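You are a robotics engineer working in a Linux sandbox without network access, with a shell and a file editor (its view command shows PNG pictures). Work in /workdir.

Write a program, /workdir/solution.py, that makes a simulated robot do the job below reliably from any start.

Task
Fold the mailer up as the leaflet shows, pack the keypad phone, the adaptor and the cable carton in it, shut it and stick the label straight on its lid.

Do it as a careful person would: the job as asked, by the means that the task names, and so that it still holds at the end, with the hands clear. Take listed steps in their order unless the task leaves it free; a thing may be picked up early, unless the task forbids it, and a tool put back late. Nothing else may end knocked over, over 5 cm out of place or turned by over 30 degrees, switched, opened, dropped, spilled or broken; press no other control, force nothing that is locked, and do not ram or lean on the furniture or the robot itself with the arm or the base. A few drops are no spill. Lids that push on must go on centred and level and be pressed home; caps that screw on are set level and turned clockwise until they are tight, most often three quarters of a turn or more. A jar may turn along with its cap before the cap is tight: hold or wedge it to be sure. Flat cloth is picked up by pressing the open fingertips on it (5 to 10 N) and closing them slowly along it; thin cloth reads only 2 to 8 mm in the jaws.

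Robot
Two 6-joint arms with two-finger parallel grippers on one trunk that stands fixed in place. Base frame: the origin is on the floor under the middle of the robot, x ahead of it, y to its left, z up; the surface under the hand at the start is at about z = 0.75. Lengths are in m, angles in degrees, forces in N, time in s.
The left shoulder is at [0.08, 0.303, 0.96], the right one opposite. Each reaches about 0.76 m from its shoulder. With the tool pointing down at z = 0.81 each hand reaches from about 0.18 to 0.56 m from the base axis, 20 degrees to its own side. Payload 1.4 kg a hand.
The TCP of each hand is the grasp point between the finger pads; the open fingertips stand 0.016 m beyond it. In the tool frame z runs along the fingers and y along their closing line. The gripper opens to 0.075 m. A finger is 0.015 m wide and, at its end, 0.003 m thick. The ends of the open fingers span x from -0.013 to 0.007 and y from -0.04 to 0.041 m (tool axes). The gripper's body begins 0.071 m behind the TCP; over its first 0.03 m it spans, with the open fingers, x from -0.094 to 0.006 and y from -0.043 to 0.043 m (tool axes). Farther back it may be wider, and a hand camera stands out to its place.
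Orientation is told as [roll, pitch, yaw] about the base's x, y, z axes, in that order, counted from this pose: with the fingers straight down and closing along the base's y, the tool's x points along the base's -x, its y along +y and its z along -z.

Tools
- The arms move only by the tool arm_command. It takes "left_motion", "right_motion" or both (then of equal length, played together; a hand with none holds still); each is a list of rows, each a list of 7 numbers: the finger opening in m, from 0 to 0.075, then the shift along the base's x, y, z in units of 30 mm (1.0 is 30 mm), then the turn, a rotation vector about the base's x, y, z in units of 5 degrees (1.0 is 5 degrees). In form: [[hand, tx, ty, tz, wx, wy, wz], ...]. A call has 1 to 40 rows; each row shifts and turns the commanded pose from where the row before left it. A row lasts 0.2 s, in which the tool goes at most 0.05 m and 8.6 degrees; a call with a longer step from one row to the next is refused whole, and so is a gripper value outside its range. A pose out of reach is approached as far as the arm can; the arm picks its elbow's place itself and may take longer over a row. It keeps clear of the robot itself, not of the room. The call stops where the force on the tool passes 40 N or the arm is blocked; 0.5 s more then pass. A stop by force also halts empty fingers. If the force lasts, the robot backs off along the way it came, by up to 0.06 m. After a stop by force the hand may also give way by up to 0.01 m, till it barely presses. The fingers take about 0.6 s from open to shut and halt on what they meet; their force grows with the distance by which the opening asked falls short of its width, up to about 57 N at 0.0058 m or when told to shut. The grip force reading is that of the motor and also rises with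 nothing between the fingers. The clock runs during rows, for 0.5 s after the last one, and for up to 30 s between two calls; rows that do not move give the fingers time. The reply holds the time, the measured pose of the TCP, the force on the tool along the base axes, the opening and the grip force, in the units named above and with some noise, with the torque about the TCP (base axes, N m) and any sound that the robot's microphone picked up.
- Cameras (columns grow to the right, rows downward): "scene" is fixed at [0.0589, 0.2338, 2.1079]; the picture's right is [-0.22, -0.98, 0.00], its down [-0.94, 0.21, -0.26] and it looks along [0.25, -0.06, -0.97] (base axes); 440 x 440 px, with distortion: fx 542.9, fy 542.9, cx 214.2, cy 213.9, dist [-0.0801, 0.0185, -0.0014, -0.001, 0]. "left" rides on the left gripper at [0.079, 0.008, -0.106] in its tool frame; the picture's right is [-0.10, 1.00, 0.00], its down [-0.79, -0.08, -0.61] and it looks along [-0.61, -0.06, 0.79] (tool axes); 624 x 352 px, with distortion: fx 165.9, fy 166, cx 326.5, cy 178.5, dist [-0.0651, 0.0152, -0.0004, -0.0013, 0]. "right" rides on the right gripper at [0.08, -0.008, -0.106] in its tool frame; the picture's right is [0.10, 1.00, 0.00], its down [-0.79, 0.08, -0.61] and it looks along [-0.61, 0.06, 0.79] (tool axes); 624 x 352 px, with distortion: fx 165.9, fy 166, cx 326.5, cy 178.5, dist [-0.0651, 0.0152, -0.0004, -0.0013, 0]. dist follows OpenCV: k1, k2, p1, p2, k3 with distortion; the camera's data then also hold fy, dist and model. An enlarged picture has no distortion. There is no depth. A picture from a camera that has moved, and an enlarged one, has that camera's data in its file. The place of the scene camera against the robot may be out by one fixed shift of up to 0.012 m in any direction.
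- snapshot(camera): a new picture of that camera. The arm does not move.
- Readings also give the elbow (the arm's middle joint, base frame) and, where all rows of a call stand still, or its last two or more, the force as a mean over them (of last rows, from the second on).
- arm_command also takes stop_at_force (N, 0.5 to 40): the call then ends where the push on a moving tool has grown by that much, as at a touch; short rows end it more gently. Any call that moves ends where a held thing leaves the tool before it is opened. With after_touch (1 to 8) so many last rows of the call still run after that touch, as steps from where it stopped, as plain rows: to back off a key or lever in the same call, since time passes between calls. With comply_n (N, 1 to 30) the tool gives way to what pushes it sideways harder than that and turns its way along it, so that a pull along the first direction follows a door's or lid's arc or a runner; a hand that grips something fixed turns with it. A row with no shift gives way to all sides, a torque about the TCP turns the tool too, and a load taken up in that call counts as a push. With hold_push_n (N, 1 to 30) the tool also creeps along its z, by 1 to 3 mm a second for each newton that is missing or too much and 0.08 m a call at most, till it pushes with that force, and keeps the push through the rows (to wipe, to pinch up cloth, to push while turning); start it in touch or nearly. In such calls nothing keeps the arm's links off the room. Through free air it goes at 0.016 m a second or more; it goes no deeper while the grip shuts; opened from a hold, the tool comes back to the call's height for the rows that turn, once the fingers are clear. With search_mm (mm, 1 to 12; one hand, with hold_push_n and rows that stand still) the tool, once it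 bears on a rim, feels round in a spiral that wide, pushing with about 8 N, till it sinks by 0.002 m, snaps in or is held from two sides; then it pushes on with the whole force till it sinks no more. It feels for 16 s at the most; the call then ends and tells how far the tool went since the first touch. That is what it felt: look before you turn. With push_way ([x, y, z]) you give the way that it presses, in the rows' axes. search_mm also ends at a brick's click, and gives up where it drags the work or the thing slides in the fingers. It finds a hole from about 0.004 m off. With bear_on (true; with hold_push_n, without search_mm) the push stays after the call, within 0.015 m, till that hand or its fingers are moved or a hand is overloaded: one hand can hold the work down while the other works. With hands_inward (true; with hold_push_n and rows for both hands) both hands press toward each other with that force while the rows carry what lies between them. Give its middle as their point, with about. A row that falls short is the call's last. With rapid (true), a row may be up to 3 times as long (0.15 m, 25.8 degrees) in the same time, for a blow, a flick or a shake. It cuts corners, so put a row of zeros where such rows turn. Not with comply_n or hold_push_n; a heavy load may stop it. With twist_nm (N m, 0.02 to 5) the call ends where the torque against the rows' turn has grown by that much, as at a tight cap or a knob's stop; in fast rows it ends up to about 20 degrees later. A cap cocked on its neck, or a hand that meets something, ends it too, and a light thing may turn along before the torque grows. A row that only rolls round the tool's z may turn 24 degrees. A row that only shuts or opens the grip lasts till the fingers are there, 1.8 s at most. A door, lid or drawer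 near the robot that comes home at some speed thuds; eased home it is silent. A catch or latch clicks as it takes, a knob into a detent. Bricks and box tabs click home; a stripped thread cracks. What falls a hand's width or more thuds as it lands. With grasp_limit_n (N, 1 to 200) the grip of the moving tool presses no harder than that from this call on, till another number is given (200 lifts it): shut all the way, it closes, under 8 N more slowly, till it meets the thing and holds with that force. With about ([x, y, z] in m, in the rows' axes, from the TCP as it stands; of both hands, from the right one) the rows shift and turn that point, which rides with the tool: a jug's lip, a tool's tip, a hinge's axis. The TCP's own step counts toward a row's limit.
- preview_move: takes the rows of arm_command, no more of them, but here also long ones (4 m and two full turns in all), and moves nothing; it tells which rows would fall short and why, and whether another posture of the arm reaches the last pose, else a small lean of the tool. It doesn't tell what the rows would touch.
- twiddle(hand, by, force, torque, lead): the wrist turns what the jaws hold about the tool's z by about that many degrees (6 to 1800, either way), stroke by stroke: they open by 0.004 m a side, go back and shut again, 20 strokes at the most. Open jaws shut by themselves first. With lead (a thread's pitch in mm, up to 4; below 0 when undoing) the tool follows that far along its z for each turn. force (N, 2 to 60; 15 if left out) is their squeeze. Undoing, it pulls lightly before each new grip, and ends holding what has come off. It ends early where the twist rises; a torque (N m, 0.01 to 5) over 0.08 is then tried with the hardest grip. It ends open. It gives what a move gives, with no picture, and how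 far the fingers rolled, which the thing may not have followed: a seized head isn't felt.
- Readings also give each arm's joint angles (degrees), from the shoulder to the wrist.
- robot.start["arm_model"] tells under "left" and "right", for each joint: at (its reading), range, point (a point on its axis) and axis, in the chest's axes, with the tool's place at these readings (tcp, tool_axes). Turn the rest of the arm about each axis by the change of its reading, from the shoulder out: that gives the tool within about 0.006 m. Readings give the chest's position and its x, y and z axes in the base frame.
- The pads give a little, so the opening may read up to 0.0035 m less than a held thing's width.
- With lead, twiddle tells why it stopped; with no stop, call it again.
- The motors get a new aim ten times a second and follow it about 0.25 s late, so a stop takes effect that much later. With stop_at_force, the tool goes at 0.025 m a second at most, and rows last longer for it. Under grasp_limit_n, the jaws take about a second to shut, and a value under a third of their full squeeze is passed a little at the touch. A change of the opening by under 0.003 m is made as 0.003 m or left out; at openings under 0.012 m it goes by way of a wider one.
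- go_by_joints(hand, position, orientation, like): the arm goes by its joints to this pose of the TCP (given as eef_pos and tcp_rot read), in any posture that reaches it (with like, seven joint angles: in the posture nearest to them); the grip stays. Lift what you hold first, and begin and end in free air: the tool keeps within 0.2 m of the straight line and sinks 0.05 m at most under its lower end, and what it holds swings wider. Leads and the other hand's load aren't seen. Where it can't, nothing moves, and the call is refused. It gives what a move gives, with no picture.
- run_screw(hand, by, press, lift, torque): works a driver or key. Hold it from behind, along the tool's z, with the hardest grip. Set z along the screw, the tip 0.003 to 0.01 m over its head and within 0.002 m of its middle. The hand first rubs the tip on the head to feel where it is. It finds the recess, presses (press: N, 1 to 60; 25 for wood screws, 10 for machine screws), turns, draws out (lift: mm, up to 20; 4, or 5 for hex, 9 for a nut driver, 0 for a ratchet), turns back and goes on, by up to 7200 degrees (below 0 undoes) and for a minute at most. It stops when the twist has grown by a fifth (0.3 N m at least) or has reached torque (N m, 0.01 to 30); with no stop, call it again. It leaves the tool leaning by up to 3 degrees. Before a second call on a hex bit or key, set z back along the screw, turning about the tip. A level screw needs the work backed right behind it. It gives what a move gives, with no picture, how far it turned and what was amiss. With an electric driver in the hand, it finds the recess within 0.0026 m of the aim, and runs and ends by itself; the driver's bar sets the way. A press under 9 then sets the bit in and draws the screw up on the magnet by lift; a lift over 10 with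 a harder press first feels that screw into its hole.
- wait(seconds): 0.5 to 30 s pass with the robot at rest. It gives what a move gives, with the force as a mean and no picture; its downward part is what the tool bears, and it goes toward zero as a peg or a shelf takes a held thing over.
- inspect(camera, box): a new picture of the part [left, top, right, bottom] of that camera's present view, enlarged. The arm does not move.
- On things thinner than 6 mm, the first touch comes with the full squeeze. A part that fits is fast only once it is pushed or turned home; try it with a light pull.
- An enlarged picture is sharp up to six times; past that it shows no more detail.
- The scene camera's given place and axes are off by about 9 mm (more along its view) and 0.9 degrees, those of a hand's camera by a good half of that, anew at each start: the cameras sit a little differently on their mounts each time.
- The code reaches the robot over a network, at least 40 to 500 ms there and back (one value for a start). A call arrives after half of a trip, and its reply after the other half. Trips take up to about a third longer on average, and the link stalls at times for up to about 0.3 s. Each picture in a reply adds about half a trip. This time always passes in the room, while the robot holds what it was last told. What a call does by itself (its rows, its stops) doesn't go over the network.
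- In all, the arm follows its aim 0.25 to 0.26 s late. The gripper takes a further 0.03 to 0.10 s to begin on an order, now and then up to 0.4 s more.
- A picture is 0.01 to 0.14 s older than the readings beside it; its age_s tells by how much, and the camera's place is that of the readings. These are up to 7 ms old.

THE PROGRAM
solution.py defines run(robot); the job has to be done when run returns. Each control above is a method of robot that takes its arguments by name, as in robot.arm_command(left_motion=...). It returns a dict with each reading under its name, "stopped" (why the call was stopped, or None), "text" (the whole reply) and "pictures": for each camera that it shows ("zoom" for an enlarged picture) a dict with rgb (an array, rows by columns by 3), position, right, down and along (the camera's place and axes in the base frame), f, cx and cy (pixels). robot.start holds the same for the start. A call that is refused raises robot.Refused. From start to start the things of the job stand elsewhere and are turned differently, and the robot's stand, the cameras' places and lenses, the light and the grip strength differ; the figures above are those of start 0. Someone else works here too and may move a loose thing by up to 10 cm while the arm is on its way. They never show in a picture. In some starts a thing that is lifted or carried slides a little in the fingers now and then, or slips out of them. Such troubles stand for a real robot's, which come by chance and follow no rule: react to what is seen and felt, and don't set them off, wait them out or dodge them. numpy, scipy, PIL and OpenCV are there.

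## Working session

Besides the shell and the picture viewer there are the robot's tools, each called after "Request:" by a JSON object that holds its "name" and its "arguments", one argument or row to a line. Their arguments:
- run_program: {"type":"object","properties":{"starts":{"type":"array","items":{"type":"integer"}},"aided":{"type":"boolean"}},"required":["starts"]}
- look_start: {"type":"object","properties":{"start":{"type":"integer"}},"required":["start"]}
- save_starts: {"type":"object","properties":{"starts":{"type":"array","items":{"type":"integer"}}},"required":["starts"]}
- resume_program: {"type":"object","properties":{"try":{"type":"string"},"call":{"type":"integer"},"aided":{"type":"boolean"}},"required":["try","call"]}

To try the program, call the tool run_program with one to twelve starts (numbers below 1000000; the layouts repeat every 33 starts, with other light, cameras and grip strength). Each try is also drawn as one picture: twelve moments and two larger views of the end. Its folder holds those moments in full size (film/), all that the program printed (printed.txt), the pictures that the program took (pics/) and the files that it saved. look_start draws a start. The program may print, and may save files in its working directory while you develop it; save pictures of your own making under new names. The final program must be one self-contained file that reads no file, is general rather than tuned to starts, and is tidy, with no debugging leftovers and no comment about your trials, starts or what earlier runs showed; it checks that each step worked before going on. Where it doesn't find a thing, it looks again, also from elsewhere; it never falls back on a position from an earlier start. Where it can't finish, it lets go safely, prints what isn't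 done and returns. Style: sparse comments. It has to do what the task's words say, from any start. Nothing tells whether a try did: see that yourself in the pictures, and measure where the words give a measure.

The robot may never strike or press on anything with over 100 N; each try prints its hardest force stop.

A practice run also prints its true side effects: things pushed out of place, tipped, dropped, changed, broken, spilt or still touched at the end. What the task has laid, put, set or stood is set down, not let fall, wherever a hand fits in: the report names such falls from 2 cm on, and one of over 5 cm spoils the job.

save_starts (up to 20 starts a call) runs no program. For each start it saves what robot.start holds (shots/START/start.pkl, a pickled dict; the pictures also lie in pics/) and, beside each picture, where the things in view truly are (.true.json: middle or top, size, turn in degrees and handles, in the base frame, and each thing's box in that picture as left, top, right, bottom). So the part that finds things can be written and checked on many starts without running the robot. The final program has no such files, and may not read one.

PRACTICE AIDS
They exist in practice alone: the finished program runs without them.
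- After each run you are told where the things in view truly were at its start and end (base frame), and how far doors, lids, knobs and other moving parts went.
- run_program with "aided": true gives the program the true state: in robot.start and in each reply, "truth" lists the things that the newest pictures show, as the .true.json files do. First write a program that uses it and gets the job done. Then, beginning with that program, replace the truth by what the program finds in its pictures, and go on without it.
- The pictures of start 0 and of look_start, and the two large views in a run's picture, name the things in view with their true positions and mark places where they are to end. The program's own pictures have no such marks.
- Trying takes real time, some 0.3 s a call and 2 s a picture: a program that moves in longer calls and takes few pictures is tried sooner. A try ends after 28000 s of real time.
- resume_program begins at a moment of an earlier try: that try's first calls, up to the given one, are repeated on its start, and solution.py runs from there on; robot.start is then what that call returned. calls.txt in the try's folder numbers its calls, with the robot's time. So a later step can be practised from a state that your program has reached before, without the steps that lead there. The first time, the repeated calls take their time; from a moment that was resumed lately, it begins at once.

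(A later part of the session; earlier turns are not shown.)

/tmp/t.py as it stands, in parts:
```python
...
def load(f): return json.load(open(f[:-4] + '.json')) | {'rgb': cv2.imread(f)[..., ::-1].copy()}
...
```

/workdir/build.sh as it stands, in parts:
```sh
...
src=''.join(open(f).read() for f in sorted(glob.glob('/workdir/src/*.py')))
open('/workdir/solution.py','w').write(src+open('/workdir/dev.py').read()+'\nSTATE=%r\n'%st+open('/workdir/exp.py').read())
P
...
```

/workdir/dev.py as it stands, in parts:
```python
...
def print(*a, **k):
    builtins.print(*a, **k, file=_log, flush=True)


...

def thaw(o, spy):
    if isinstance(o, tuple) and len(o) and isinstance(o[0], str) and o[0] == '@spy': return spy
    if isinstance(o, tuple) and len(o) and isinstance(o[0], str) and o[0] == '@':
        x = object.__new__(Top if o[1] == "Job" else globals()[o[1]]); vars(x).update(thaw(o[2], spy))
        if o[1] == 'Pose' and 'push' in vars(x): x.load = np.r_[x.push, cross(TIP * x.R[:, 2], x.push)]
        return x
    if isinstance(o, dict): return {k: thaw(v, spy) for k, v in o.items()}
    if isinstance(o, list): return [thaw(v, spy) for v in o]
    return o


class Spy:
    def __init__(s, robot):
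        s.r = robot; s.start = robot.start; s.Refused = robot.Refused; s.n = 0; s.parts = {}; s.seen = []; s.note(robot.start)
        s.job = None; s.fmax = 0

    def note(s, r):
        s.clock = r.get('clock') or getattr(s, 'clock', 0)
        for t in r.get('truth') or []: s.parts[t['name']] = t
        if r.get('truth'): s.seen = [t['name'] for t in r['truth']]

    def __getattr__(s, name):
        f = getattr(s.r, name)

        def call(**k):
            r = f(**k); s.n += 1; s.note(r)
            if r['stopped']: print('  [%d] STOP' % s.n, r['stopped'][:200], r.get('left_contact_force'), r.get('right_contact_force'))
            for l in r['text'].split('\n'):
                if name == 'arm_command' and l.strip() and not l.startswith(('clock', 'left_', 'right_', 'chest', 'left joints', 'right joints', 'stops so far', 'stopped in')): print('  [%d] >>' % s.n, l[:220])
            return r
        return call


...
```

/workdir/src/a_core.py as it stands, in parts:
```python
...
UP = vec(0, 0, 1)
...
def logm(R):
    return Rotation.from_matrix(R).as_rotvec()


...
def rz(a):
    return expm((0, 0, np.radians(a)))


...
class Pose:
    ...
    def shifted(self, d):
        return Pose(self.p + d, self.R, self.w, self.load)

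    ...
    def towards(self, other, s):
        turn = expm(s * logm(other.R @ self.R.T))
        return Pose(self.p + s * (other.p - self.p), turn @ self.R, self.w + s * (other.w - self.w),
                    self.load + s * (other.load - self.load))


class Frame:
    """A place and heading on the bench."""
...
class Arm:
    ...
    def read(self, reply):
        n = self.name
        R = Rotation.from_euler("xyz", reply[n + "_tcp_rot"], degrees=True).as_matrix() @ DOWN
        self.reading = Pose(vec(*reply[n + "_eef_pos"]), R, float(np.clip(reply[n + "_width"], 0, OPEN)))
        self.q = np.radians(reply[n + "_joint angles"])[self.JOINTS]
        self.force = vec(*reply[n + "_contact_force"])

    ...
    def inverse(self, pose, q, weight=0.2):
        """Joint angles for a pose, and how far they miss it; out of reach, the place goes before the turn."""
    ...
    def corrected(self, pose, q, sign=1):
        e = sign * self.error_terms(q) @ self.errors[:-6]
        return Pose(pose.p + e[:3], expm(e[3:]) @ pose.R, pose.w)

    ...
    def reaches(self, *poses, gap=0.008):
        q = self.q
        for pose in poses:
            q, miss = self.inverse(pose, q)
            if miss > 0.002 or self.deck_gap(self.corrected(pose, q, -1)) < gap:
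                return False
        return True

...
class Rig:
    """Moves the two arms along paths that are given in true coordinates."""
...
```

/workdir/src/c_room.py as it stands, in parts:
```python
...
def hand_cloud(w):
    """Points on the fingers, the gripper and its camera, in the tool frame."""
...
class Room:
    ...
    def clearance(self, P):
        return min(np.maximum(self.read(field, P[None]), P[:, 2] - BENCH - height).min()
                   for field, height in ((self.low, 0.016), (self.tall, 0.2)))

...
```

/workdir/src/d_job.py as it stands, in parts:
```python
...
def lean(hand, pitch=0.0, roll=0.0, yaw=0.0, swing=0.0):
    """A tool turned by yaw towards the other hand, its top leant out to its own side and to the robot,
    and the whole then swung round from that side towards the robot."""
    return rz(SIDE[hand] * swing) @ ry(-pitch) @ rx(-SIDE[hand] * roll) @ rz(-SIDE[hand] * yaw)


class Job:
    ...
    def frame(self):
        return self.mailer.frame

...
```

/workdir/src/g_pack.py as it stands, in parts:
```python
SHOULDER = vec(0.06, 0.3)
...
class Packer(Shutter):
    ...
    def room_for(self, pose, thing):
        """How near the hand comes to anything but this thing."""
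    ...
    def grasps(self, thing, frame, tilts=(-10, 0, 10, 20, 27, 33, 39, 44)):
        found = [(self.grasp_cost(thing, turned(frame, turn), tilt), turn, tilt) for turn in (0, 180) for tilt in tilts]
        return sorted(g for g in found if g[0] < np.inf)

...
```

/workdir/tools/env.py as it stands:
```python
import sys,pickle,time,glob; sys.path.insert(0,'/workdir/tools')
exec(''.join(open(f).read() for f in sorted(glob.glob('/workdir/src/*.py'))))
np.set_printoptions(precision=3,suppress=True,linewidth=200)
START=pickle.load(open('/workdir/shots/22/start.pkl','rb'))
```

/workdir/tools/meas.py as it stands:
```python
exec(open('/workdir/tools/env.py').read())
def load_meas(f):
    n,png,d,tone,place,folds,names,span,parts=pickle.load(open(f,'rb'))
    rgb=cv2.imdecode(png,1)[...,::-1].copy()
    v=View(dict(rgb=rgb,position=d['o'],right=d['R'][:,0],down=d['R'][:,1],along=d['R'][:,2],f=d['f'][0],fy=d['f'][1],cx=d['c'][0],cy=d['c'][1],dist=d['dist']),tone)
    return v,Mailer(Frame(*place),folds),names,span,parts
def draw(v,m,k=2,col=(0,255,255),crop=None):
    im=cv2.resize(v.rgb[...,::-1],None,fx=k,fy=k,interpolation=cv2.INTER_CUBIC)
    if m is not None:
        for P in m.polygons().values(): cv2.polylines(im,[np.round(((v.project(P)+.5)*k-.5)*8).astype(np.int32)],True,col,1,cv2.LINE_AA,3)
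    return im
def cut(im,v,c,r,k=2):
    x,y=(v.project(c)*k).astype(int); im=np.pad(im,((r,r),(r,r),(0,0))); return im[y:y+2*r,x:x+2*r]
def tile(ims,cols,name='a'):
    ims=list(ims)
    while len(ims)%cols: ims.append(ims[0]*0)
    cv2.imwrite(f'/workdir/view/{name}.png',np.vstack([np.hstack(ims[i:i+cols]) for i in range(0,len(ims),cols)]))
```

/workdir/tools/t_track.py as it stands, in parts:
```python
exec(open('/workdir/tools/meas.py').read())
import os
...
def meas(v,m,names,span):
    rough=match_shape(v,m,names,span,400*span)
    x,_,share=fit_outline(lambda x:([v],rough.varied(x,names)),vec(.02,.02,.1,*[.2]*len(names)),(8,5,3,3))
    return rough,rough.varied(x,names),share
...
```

```bash
cd /workdir; cat > tools/ck.py <<'E'
exec(open('/workdir/tools/meas.py').read())
class Spy: pass
Top=Worker
_d=open('/workdir/dev.py').read(); exec(_d[_d.index('def thaw'):_d.index('class Spy')])
LOG=[]
def fake_move(self, step=0.02, turn=6.0, rest=0, options=None, **paths):
    for h,p in paths.items():
        a=self.arm[h]
        for pose in (list(p) if isinstance(p,(list,tuple)) else [p]):
            n=max(1,int(np.linalg.norm(pose.p-a.aim.p)/.02),int(np.degrees(np.linalg.norm(logm(pose.R@a.aim.R.T)))/8)); a0=a.aim
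            for i in range(n):
                mid=a0.towards(pose,(i+1)/n); a.q,miss=a.inverse(mid,a.q); LOG.append((h,mid,a.q,miss))
            a.aim=pose; a.reading=a.corrected(pose,a.q,-1)
    return True
Rig.move=fake_move; Rig.previews=lambda *a:True
def load_ck(run,name):
    n,frozen,parts=pickle.load(open('/workdir/runs/%s/ck_%s.pkl'%(run,name),'rb'))
    j=thaw(frozen,None); j.eyes.rig=j.rig; j.arm=j.rig.arm; return j,parts
E
cat > /tmp/a.py <<'E'
exec(open('/workdir/tools/ck.py').read())
for run in ('088_start22','088_start8'):
    j,parts=load_ck(run,'fold_right_side'); t=j.things[2]; j.things=[t]; print(t.frame.place,j.frame.place)
    start=t.frame; arm=j.arm['left']
    for pitch, yaw in ((30, 0), (42, 0), (15, 0), (0, 0), (42, 90), (52, 90), (60, 90), (0, 90), (-15, 90), (-15, 0), (-28, 90)):
        turn = rz(np.degrees(np.arctan2(*(start.o[:2] - SHOULDER)[::-1])) - start.yaw) @ lean("left", pitch, 0, yaw)
        first = start.pose((0, 0, t.height + 0.002), turn, 0); P=hand_cloud(0)@first.R.T+first.p
        print(pitch,yaw,arm.reaches(first),'%.0f'%(1000*arm.inverse(first,arm.q)[1]),arm.reaches(first.shifted(.05*UP)),'%.0f %.0f'%(1000*j.room_for(first,t),1000*j.room.clearance(P)))
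    for d in ((-.04,0),(-.06,.04),(-.08,.08),(-.1,.12),(-.06,.12),(-.12,.16),(-.16,.16)):
        print(d,j.grasps(t,Frame(*(start.o[:2]+d),start.yaw),(20,33,39))[:2], j.grasps(t,Frame(*(start.o[:2]+d),start.yaw))[:2])
E
python3 /tmp/a.py
```

```text
[ 0.671  0.135 76.   ] [ 0.409 -0.031  0.083]
30 0 False 12 False 57 64
42 0 True 0 True 63 88
15 0 False 54 False 36 36
0 0 False 97 False 14 14
42 90 True 0 True 9 73
52 90 True 0 True -1 63
60 90 True 0 True 2 63
0 90 False 70 False 62 62
-15 90 False 159 False 16 16
-15 0 False 205 False -20 -20
-28 90 False 174 False -22 -22
(-0.04, 0) [] []
(-0.06, 0.04) [] []
(-0.08, 0.08) [] []
(-0.1, 0.12) [(0.04591836734693877, 0, 33), (0.41326530612244905, 0, 39)] [(0.04591836734693877, 0, 27), (0.04591836734693877, 0, 33)]
(-0.06, 0.12) [] []
(-0.12, 0.16) [(0.04591836734693877, 0, 33), (0.41326530612244905, 0, 39)] [(0.04591836734693877, 0, 33), (0.41326530612244905, 0, 39)]
(-0.16, 0.16) [(0.04591836734693877, 0, 33), (0.04591836734693877, 180, 33)] [(0.04591836734693877, 0, 27), (0.04591836734693877, 0, 33)]
[  0.729   0.128 -78.   ] [ 0.414  0.019 -1.551]
30 0 False 50 False 42 42
42 0 False 17 False 65 65
15 0 False 91 False 18 18
0 0 False 134 False -3 -3
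42 90 True 0 True 50 73
52 90 True 0 True 30 72
60 90 True 0 True 19 72
0 90 False 107 False 38 38
-15 90 False 213 False -12 -12
-15 0 False 261 False -12 -12
-28 90 False 226 False -37 -37
(-0.04, 0) [] []
(-0.06, 0.04) [] []
(-0.08, 0.08) [] []
(-0.1, 0.12) [] []
(-0.06, 0.12) [] []
(-0.12, 0.16) [] []
(-0.16, 0.16) [(0.04591836734693877, 0, 33), (0.41326530612244905, 0, 39)] [(0.04591836734693877, 0, 27), (0.04591836734693877, 0, 33)]
```

```bash
cd /workdir; for s in 12 131 10; do sed -n '/#### shut/,$p' runs/088_start$s/log.txt | grep -E "^   \.|lay_label|press_lab|dab" | sed 's/ bw=.*//; s/ fw=.*//; s/ l[a-z]*=.*//' | cut -c1-150; echo; done; ls runs/088_start131/pics | tail -5; ls runs/088_start131 runs/088_start131/film
```

```text
   .find_label (0.416 -0.356 -7) [ 0 -2 75] -1 t0
   .pinch_label 0.07904108071983341 (0.416 -0.353 -7) [ 3 -5 81] -1 t0 58.1 0.0
   .peel_label True [ -3  26 161] 3 t38 57.7
545 lay_label+2 R[-15 -41 118] F[-1 -1 1] w0 m[-1 -10 1] 1
546 lay_label+4 R[-21 -42 78] F[1 -1 0] w0 m[-1 -10 1] 1
   .lay_label [ 1  2 74] -2 t11
551 press_lab+2 L[15 26 148] F[-3 2 -1] w0 m[-1 -10 1] 1
554 dab+5 L[11 -7 71] F[0 1 -1] w0 m[-1 -10 1] 1
555 press_lab+5 L[-3 -7 68] F[-1 0 11] w0 m[-1 -10 1] 1
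556 press_lab+6 R[-15 -41 85] F[0 0 0] w16 m[-1 -10 1] 1
557 press_lab+7 R[-51 -73 78] F[0 0 0] w16 m[-1 -10 1] 1
558 press_lab+8 R[-65 -103 124] F[1 0 -3] w16 m[-1 -10 1] 1
560 dab+5 L[25 25 76] F[0 -1 -1] w0 m[-2 -9 1] 1
561 dab+5 L[-26 12 67] F[1 0 0] w0 m[-3 -9 1] 1
562 dab+5 L[23 -10 73] F[-2 0 0] w0 m[-3 -8 1] 1
563 dab+5 L[-24 -27 74] F[0 1 -2] w0 m[-8 -7 1] 0
564 dab+5 L[-31 -40 66] F[0 0 2] w0 m[-8 -7 1] 0
   .press_label [-1  0 64] 0 t3

   .find_label (0.561 -0.223 39) [ 0  6 75] 0 t0
   .pinch_label 0.07462635687271037 (0.561 -0.228 39) [ 5  8 84] 0 t12 56.2 0.0
   .peel_label True [  0  40 156] 7 t37 56.2
514 lay_label+2 R[-14 -41 116] F[-1 -1 2] w0 m[-5 5 1] 0
515 lay_label+4 R[-20 -42 74] F[0 -1 -1] w0 m[-5 5 1] 0
   .lay_label [-7  0 71] 5 t4
519 press_lab+2 L[10 29 145] F[-2 1 -1] w0 m[-5 5 1] 0
523 dab+5 L[7 30 68] F[0 0 0] w0 m[-5 5 1] 0
524 press_lab+5 L[-3 -8 67] F[-1 0 12] w0 m[-5 5 1] 0
525 press_lab+6 R[-17 -41 82] F[0 0 -2] w16 m[-5 5 1] 0
526 press_lab+7 R[-50 -73 79] F[1 1 -1] w16 m[-5 5 1] 0
527 press_lab+8 R[-64 -103 128] F[1 1 -2] w16 m[-5 5 1] 0
529 dab+5 L[22 27 72] F[-1 1 0] w0 m[-5 6 1] 0
530 dab+5 L[19 14 68] F[-1 0 3] w0 m[-5 6 1] 0
531 dab+5 L[21 -8 70] F[-1 0 -2] w0 m[-6 6 1] 0
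532 dab+5 L[23 -23 68] F[0 0 2] w0 m[-5 6 1] 1
533 dab+5 L[24 -46 75] F[-1 1 -2] w0 m[-6 6 1] 0
   .press_label [-9  0 64] 6 t3

   .find_label (0.391 -0.407 -8) [ 3 -1 75] -0 t0
   .pinch_label 0.07578041798886795 (0.389 -0.406 -8) [ 5 -2 81] 0 t0 21.8 0.0003
   .peel_label True [ -1  28 162] 4 t37 21.9
518 lay_label+2 R[-15 -41 121] F[-1 0 2] w0 m[0 -14 1] 1
519 lay_label+4 R[-22 -38 91] F[0 1 1] w0 m[4 -12 1] 3
   .lay_label [-5  8 77] -4 t13
524 press_lab+2 L[8 32 143] F[-3 2 0] w0 m[5 -12 1] 4
529 dab+5 L[7 -7 74] F[0 1 -1] w0 m[5 -12 1] 4
530 press_lab+5 L[-5 -7 68] F[1 0 12] w0 m[5 -12 1] 4
531 press_lab+6 R[-17 -43 83] F[-1 0 -1] w16 m[5 -12 1] 4
532 press_lab+7 R[-50 -75 78] F[1 1 -1] w16 m[5 -12 1] 4
533 press_lab+8 R[-65 -104 127] F[1 1 -2] w16 m[5 -12 1] 4
535 dab+5 L[16 27 73] F[0 -1 -1] w0 m[3 2 1] -1
536 dab+5 L[-21 9 76] F[1 0 0] w0 m[-17 1 1] 0
537 dab+5 L[-23 -6 71] F[1 0 2] w0 m[-18 0 1] 0
538 dab+5 L[-21 -28 74] F[1 1 -1] w0 m[-26 -5 1] -1
539 dab+5 L[18 -46 72] F[-2 1 0] w0 m[-13 -10 1] 4
   .press_label [-6  7 74] -4 t8

545_zoom.png
546_zoom.json
546_zoom.png
550_zoom.json
550_zoom.png
runs/088_start131:
calls.txt
ck_fold_ends.pkl
ck_fold_flaps.pkl
ck_fold_left_ears.pkl
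ck_fold_left_side.pkl
ck_fold_right_ears.pkl
ck_fold_right_side.pkl
ck_make_room.pkl
ck_pack_all.pkl
ck_place_blank.pkl
ck_shut.pkl
ck_stick_label.pkl
ck_survey.pkl
film
film.png
log.txt
meas_091.pkl
meas_148.pkl
meas_154.pkl
meas_178.pkl
meas_182.pkl
meas_188.pkl
meas_190.pkl
meas_192.pkl
meas_194.pkl
meas_196.pkl
meas_238.pkl
meas_239.pkl
meas_278.pkl
meas_309.pkl
meas_310.pkl
meas_315.pkl
meas_316.pkl
meas_412.pkl
meas_413.pkl
meas_447.pkl
meas_448.pkl
meas_472.pkl
meas_473.pkl
meas_493.pkl
pics
printed.txt
solution.py

runs/088_start131/film:
00_0s.png
01_44s.png
02_83s.png
03_123s.png
04_173s.png
05_245s.png
06_304s.png
07_423s.png
08_580s.png
09_718s.png
10_844s.png
11_970s.png
```

```bash
cd /workdir; for s in 12 10; do sed -n '/#### pack_all/,/#### shut/p' runs/088_start$s/log.txt | sed -E 's/ (lbe|lfe|liw|low|lwt|rbe|rfe|riw|row|rwt)=[-0-9]*//g' | grep -v "^   \.meas" | cut -c1-130; echo; done | head -150
```

```text
#### pack_all call 445 t=738 real 1719
445 #### m[17 -8 1] 5 
== ckpt pack_all call 445
446 hold_fron+4 L[-51 48 129] F[-2 1 0] w27 m[17 -8 1] 5 bw=89 fw=89 l=-2
447 follow+5 L[-52 47 76] F[0 1 1] w27 m[17 -8 1] 5 bw=89 fw=89 l=-2
448 follow+5 L[-53 45 76] F[2 0 0] w27 m[17 -8 1] 5 bw=89 fw=89 l=-2
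449 hold_fron+6 L[-53 44 46] F[2 0 0] w27 m[17 -8 1] 5 bw=89 fw=89 l=-2
450 hold_fron+7 L[-52 44 46] F[0 0 3] w2 g58 m[6 -14 3] 0 t1 bw=89 fw=91
451 hold_fron+8 L[-57 48 41] F[1 -2 20] w2 g58 m[6 -14 3] 0 t1 bw=89 fw=91
452 fold_tuck+2 R[61 -128 212] F[-2 -1 0] w50 m[6 -14 2] 0 t1 bw=89 fw=91
453 follow+5 R[61 -93 191] F[2 -1 -1] w50 m[6 -14 2] 0 t1 bw=89 fw=91
454 follow+5 R[60 -94 193] F[2 -1 -1] w50 m[6 -14 2] 0 t1 bw=89 fw=91
455 fold_tuck+4 R[57 -57 192] F[-2 0 0] w20 m[7 -14 2] 0 bw=89 fw=91 rlwg=-16
456 follow+5 R[45 -58 188] F[-3 -1 1] w21 g6 m[8 -13 1] 1 bw=89 fw=91 l=3 rlwg=-27 tf=16
457 follow+5 R[37 -60 183] F[2 -2 0] w21 g6 m[8 -12 1] 1 fw=90 l=2 rlwg=-8 tf=44
458 follow+5 R[33 -62 174] F[3 -4 -1] w21 g6 m[9 -12 2] 2 fw=90 l=2 rlwg=-8 tf=70
459 follow+5 R[32 -64 163] F[-3 -4 1] w21 g5 m[10 -11 2] 2 fw=90 l=2 rlwg=-8 tf=92
460 follow+5 R[32 -65 155] F[2 -7 0] w21 g4 m[11 -10 2] 3 fw=90 l=2 rlwg=-8 tf=108
461 follow+5 R[36 -65 148] F[1 -7 -1] w21 g4 m[12 -9 3] 4 t1 fw=91 l=3 rlwg=-8 tf=122
462 follow+5 R[36 -65 147] F[1 -7 -2] w21 g4 m[12 -9 3] 4 t1 fw=91 l=3 rlwg=-8 tf=122
463 follow+5 R[36 -64 147] F[-1 -6 -1] w21 g4 m[12 -9 3] 4 t1 fw=91 l=3 rlwg=-8 tf=122
464 follow+5 R[36 -64 148] F[1 -7 -2] w21 g5 m[12 -9 3] 4 t1 fw=91 l=3 rlwg=-8 tf=122
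465 fold_tuck+7 R[38 -55 184] F[1 0 1] w30 m[9 -10 2] 2 bw=89 fw=91 rlwg=-7 tf=68
466 fold_tuck+8 R[35 -139 198] F[-2 1 0] w30 m[9 -11 2] 2 bw=89 fw=91 rlwg=-7
467 fold_wing+2 R[81 -168 142] F[0 -1 0] w0 m[9 -11 2] 1 bw=89 fw=91 rlwg=-7
468 fold_wing+3 R[91 -124 115] F[-4 1 0] w0 m[9 -11 2] 1 fw=91 rlwg=-7
469 follow+5 R[39 -123 113] F[4 -3 -1] w0 m[6 -13 3] -1 t1 fw=91 rlwg=28
470 follow+5 R[17 -116 113] F[3 -1 -1] w0 m[6 -13 3] -1 t1 fw=91 rlwg=60
471 follow+5 R[13 -105 119] F[-1 -2 1] w0 m[6 -13 3] -1 t1 fw=91 rlwg=76
472 follow+5 R[15 -86 117] F[0 -1 0] w0 m[6 -12 2] 0 t1 fw=91 rlwg=102
473 follow+5 R[25 -68 115] F[1 -1 -1] w0 m[7 -12 2] 0 t1 fw=91 l=-2 rlwg=130
474 follow+5 R[39 -54 121] F[-2 -1 2] w0 m[7 -12 2] 1 fw=91 l=-4 rlwg=156 tf=68
475 follow+5 R[54 -50 118] F[-5 -2 2] w0 m[7 -11 2] 1 fw=91 l=-6 rlwg=172 tf=68
476 follow+5 R[61 -48 118] F[-4 -1 0] w0 m[7 -11 2] 1 fw=91 l=-10 rlwg=172 tf=68
477 fold_wing+7 R[41 -146 114] F[-3 1 2] w0 m[7 -11 2] 1 fw=91 rlwg=94
479 release+2 L[-51 45 47] F[0 1 -1] w2 g58 m[7 -11 2] 1 bw=89 fw=91
480 release+3 L[-50 43 48] F[0 0 -1] w26 m[7 -11 1] 1 bw=89 fw=91
481 let_go+4 L[-52 113 125] F[-2 -1 -1] w26 m[7 -11 1] 1 bw=89 fw=91 tf=68
   track [400.  60.] 5.0 {} False
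484 seen m[7 -11 1] 1 
485 hold_fron+4 R[-52 -45 130] F[-3 -1 0] w26 m[7 -11 1] 1 bw=89 fw=91 rlwg=94 tf=68
486 follow+5 R[-53 -44 77] F[0 -1 1] w26 m[7 -11 1] 1 bw=89 fw=91 rlwg=94 tf=68
487 hold_fron+6 R[-54 -44 44] F[0 0 1] w26 m[7 -11 1] 1 bw=89 fw=91 rlwg=94
488 hold_fron+7 R[-54 -44 43] F[0 0 1] w2 g58 m[5 -11 2] 0 bw=89 fw=90 rlwg=94
489 hold_fron+8 R[-56 -48 39] F[0 -1 19] w2 g58 m[5 -11 2] 0 bw=89 fw=90 rlwg=94
490 fold_wing+2 L[80 171 141] F[-2 0 1] w0 m[5 -11 2] 0 bw=89 fw=90 rlwg=94
491 fold_wing+3 L[93 126 115] F[0 -1 0] w0 m[5 -11 2] 0 bw=89 fw=90 rlwg=94
492 follow+5 L[37 121 113] F[4 1 -1] w0 m[5 -11 3] 0 t1 fw=91 llwg=19
493 follow+5 L[19 118 116] F[3 2 0] w0 m[5 -11 3] 0 t1 fw=91 llwg=38
494 follow+5 L[19 108 118] F[-1 1 0] w0 m[5 -11 3] 0 t1 fw=91 llwg=47
495 follow+5 L[18 89 118] F[3 3 -1] w0 m[5 -11 2] 0 t1 fw=91 llwg=74
496 follow+5 L[22 67 116] F[2 1 -2] w0 m[5 -11 2] 0 fw=90 llwg=111
497 follow+5 L[35 54 114] F[-2 1 2] w0 m[5 -11 1] 0 fw=90 llwg=136 l=-4
498 follow+5 L[50 46 116] F[-4 1 0] w0 m[5 -11 1] 0 fw=90 llwg=164 l=-6 tf=68
499 follow+5 L[62 45 121] F[-4 0 1] w0 m[5 -11 1] 0 fw=90 llwg=172 l=-9 tf=68
500 fold_wing+7 L[42 147 114] F[-2 -1 2] w0 m[5 -11 1] 0 fw=90 llwg=90 rlwg=94
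502 release+2 R[-53 -44 44] F[-2 -1 -1] w2 g58 m[5 -11 2] 0 bw=89 fw=90 rlwg=94
503 release+3 R[-51 -42 46] F[-1 -1 -1] w26 m[5 -11 1] 0 bw=89 fw=90 rlwg=94
504 let_go+4 R[-52 -111 124] F[-1 0 -2] w26 m[5 -11 1] 0 bw=89 fw=90 rlwg=94 tf=68
   track [400.  60.] 5.0 {'tuck': 64} False
507 seen m[5 -11 1] 0 
#### fold_flaps call 507 t=851 real 2027
507 #### m[5 -11 1] 0 
== ckpt fold_flaps call 507
508 shut_lid+4 L[50 12 238] F[-3 4 -2] w43 m[5 -11 1] 0 bw=89 llwg=90 rlwg=94 tf=68
509 follow+5 L[51 11 196] F[0 0 0] w43 m[5 -11 1] 0 bw=89 llwg=90 rlwg=94 tf=68
510 follow+5 L[51 10 202] F[4 -3 1] w43 m[5 -11 1] 0 bw=89 llwg=90 rlwg=94 tf=68
511 follow+5 L[48 11 201] F[2 -2 1] w43 m[5 -11 1] 0 bw=89 llwg=90 rlwg=94 tf=68
512 follow+5 L[33 11 182] F[2 -3 1] w43 m[5 -11 1] 0 bw=90 llwg=90 l=2 rlwg=94 tf=79
513 follow+5 L[22 11 165] F[3 -3 2] w43 m[5 -11 1] 0 bw=91 fw=90 llwg=90 l=7 rlwg=94 tf=95
514 follow+5 L[13 11 150] F[2 -2 2] w43 m[5 -11 1] 0 bw=91 fw=90 llwg=90 l=12 rlwg=94 tf=108
515 follow+5 L[7 10 136] F[2 0 4] w43 m[5 -11 1] 0 bw=91 fw=90 llwg=90 l=18 rlwg=94 tf=117
516 follow+5 L[-3 8 114] F[0 1 5] w43 m[5 -11 1] 0 bw=91 fw=90 llwg=90 l=32 rlwg=94 tf=123
517 follow+5 L[-15 9 101] F[1 -2 5] w43 g3 m[5 -11 1] 0 bw=91 fw=90 llwg=90 l=47 rlwg=94 tf=120
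518 follow+5 L[-24 9 85] F[0 -2 4] w43 g3 m[5 -11 1] 0 bw=91 fw=90 llwg=90 l=63 rlwg=94 tf=115
519 follow+5 L[-25 10 73] F[-1 1 4] w43 g2 m[6 -12 1] 0 bw=91 fw=90 llwg=90 l=72 rlwg=94 tf=114
520 press_lid+4 L[-31 10 73] F[0 0 3] w46 m[5 -11 1] 0 bw=91 fw=89 llwg=90 l=74 rlwg=94 tf=102
521 press_lid+4 L[-41 12 71] F[0 1 2] w56 m[-1 -10 1] 1 bw=91 fw=89 llwg=90 l=81 rlwg=94 tf=98
522 press_lid+4 L[-42 12 63] F[-2 2 3] w56 m[-1 -10 1] 1 bw=91 fw=89 llwg=90 l=91 tf=89
523 press_lid+4 L[-41 11 61] F[1 -3 13] w56 m[-1 -10 1] 1 bw=91 fw=89 llwg=90 l=91 tf=88
524 press_lid+5 L[-42 11 59] F[0 -2 21] w56 m[-1 -10 1] 1 bw=91 fw=89 llwg=90 l=91 tf=88
525 let_go+4 L[-38 11 151] F[0 0 -2] w56 m[-1 -10 1] 1 bw=91 fw=89 llwg=90 l=91 tf=88
   track [400.  60.] 5.0 {} False
528 seen m[-1 -10 1] 1 
#### shut call 528 t=885 real 2093

#### pack_all call 415 t=622 real 1476
415 #### m[10 -22 1] -4 
== ckpt pack_all call 415
416 hold_fron+4 L[-52 46 130] F[-2 0 -1] w26 m[10 -22 1] -4 bw=89 fw=89
417 follow+5 L[-52 46 76] F[0 1 2] w26 m[10 -22 1] -4 bw=89 fw=89
418 follow+5 L[-56 45 75] F[1 -1 -1] w26 m[10 -22 1] -4 bw=89 fw=89
419 follow+5 L[-54 46 78] F[-1 0 -2] w26 m[10 -22 1] -4 bw=89 fw=89
420 hold_fron+6 L[-50 43 50] F[-1 0 3] w26 m[10 -22 1] -4 bw=89 fw=89
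421 hold_fron+7 L[-49 43 50] F[0 -1 4] w2 g54 m[6 -19 1] -1 bw=89 fw=89
422 hold_fron+8 L[-54 46 45] F[1 0 21] w2 g54 m[6 -19 2] -1 bw=89 fw=89
423 fold_tuck+2 R[58 -128 212] F[1 -1 0] w50 m[6 -19 2] -1 bw=89 fw=89
424 follow+5 R[60 -94 197] F[1 0 0] w50 m[6 -19 2] -1 fw=89
425 follow+5 R[59 -94 195] F[-1 0 1] w50 m[6 -19 2] -1 fw=89
426 fold_tuck+4 R[57 -60 188] F[-4 0 0] w22 m[6 -19 2] -1 fw=89 l=-2 rlwg=-19
427 follow+5 R[43 -58 184] F[-4 1 0] w23 g6 m[9 -18 1] 1 fw=89 l=3 rlwg=-35 tf=21
428 follow+5 R[38 -59 178] F[3 -2 -1] w23 g6 m[10 -17 2] 2 fw=89 l=2 rlwg=-24 tf=54
429 follow+5 R[34 -62 171] F[1 -4 0] w22 g5 m[11 -16 2] 2 fw=90 rlwg=-15 tf=76
430 follow+5 R[32 -64 161] F[2 -5 0] w22 g5 m[12 -16 2] 3 fw=90 rlwg=-15 tf=94
431 follow+5 R[32 -66 150] F[4 -5 0] w22 g4 m[13 -14 2] 4 t1 fw=90 l=3 rlwg=-15 tf=111
432 follow+5 R[35 -66 142] F[0 -6 0] w22 g5 m[14 -13 3] 4 t1 fw=90 l=4 rlwg=-15 tf=123
433 follow+5 R[35 -66 143] F[1 -7 -1] w22 g4 m[14 -13 3] 4 t1 fw=90 l=4 rlwg=-15 tf=123
434 follow+5 R[35 -66 143] F[1 -6 0] w22 g5 m[14 -13 3] 4 t1 fw=90 l=4 rlwg=-15 tf=123
435 follow+5 R[35 -66 142] F[1 -6 0] w22 g5 m[14 -13 3] 4 t1 fw=90 l=4 rlwg=-15 tf=123
  [436] STOP stopped in row 4 (right hand): the held thing left the tool; the commanded pose is now the measured one [0.8, 0.1, 0.
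436 fold_tuck+7 R[35 -67 148] F[0 -1 0] w22 m[13 -15 3] 3 t1 fw=90 rlwg=-15 tf=116
437 fold_tuck+8 R[35 -138 198] F[-4 1 0] w30 m[14 -13 2] 3 bw=89 fw=90 rlwg=-15
438 fold_wing+2 R[79 -168 145] F[1 1 0] w0 m[14 -13 2] 3 bw=89 fw=90 rlwg=-15
439 fold_wing+3 R[85 -124 112] F[-5 -1 0] w0 m[14 -13 2] 3 fw=90 rlwg=-27
440 follow+5 R[23 -116 111] F[3 -1 0] w0 m[14 -13 2] 3 fw=90 rlwg=-15
441 follow+5 R[36 -118 117] F[-1 1 -1] w0 m[14 -13 2] 3 fw=90 rlwg=-15
442 follow+5 R[21 -117 117] F[2 -1 -1] w0 m[14 -13 2] 3 fw=90 rlwg=-15
443 follow+5 R[20 -107 121] F[-2 0 0] w0 m[14 -13 2] 3 fw=90 rlwg=-15
444 follow+5 R[20 -88 119] F[2 1 -1] w0 m[14 -13 2] 3 fw=90 rlwg=-15
445 follow+5 R[30 -70 118] F[2 0 -1] w0 m[14 -13 2] 3 fw=90 rlwg=-15
446 follow+5 R[42 -58 119] F[1 -1 2] w0 m[14 -13 2] 3 fw=90 rlwg=-15 tf=69
447 follow+5 R[55 -53 117] F[-1 -1 0] w0 m[14 -13 2] 2 fw=90 rlwg=-15 tf=69
448 follow+5 R[64 -52 119] F[-2 0 1] w0 m[14 -13 2] 2 fw=90 rlwg=-15 tf=69
449 fold_wing+7 R[41 -144 117] F[-3 1 1] w0 m[14 -13 2] 2 fw=90 rlwg=-15
451 release+2 L[-45 44 50] F[-1 2 3] w2 g54 m[13 -13 2] 2 bw=89 fw=90 tf=69
452 release+3 L[-46 44 50] F[-1 0 2] w26 m[13 -13 1] 2 bw=89 fw=90 tf=69
453 let_go+4 L[-54 115 125] F[-2 0 -1] w26 m[12 -11 1] 2 bw=89 fw=90 tf=69
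   track [403.  63.] 4.6 {} False
456 seen m[12 -11 1] 2 
457 hold_fron+4 R[-51 -45 132] F[-1 -1 -1] w26 m[12 -11 1] 2 bw=89 fw=90 rlwg=-15 tf=69
458 follow+5 R[-53 -44 77] F[2 0 0] w26 m[12 -11 1] 2 bw=89 fw=90 rlwg=-15 tf=69
459 hold_fron+6 R[-54 -44 46] F[0 0 2] w26 m[12 -11 1] 2 bw=89 fw=90
460 hold_fron+7 R[-53 -43 46] F[0 -1 3] w3 g54 m[5 -12 1] 0 bw=89 fw=90 rlwg=-15
461 hold_fron+8 R[-57 -48 40] F[0 0 21] w3 g54 m[5 -12 2] 0 bw=89 fw=90 rlwg=-15
462 fold_wing+2 L[74 173 138] F[2 1 1] w0 m[5 -12 2] 0 bw=89 fw=90
463 fold_wing+3 L[84 127 108] F[1 1 1] w0 m[5 -12 2] 0 bw=89 fw=90
464 follow+5 L[19 121 107] F[3 1 -1] w0 m[5 -12 2] 0 fw=90
465 follow+5 L[34 121 115] F[1 0 -1] w0 m[5 -12 2] 0 fw=90
466 follow+5 L[19 116 116] F[2 0 -1] w0 m[5 -12 2] 0 fw=90
467 follow+5 L[21 107 119] F[-3 0 0] w0 m[5 -12 2] 0 fw=90
468 follow+5 L[21 89 122] F[1 1 0] w0 m[5 -12 2] 0 fw=89
469 follow+5 L[30 70 121] F[2 1 -1] w0 m[5 -12 2] 0 fw=89
470 follow+5 L[39 56 119] F[0 1 1] w0 m[5 -12 2] 0 fw=89 tf=69
471 follow+5 L[51 49 114] F[-1 1 2] w0 m[5 -12 2] 0 fw=89 tf=69
472 follow+5 L[60 49 119] F[-4 0 0] w0 m[5 -12 1] 0 fw=89 l=-5 tf=69
473 fold_wing+7 L[35 150 112] F[0 -1 0] w0 m[5 -12 1] 0 fw=89
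475 release+2 R[-52 -44 47] F[-1 1 -2] w3 g54 m[5 -12 1] 0 bw=89 fw=89
476 release+3 R[-53 -43 48] F[1 0 -1] w26 m[5 -12 1] 0 bw=89 fw=89 rlwg=-15
477 let_go+4 R[-52 -110 129] F[2 1 -1] w26 m[5 -12 1] 0 bw=89 fw=89 rlwg=-15 tf=69
   track [403.  63.] 4.6 {'tuck': 64} False
```

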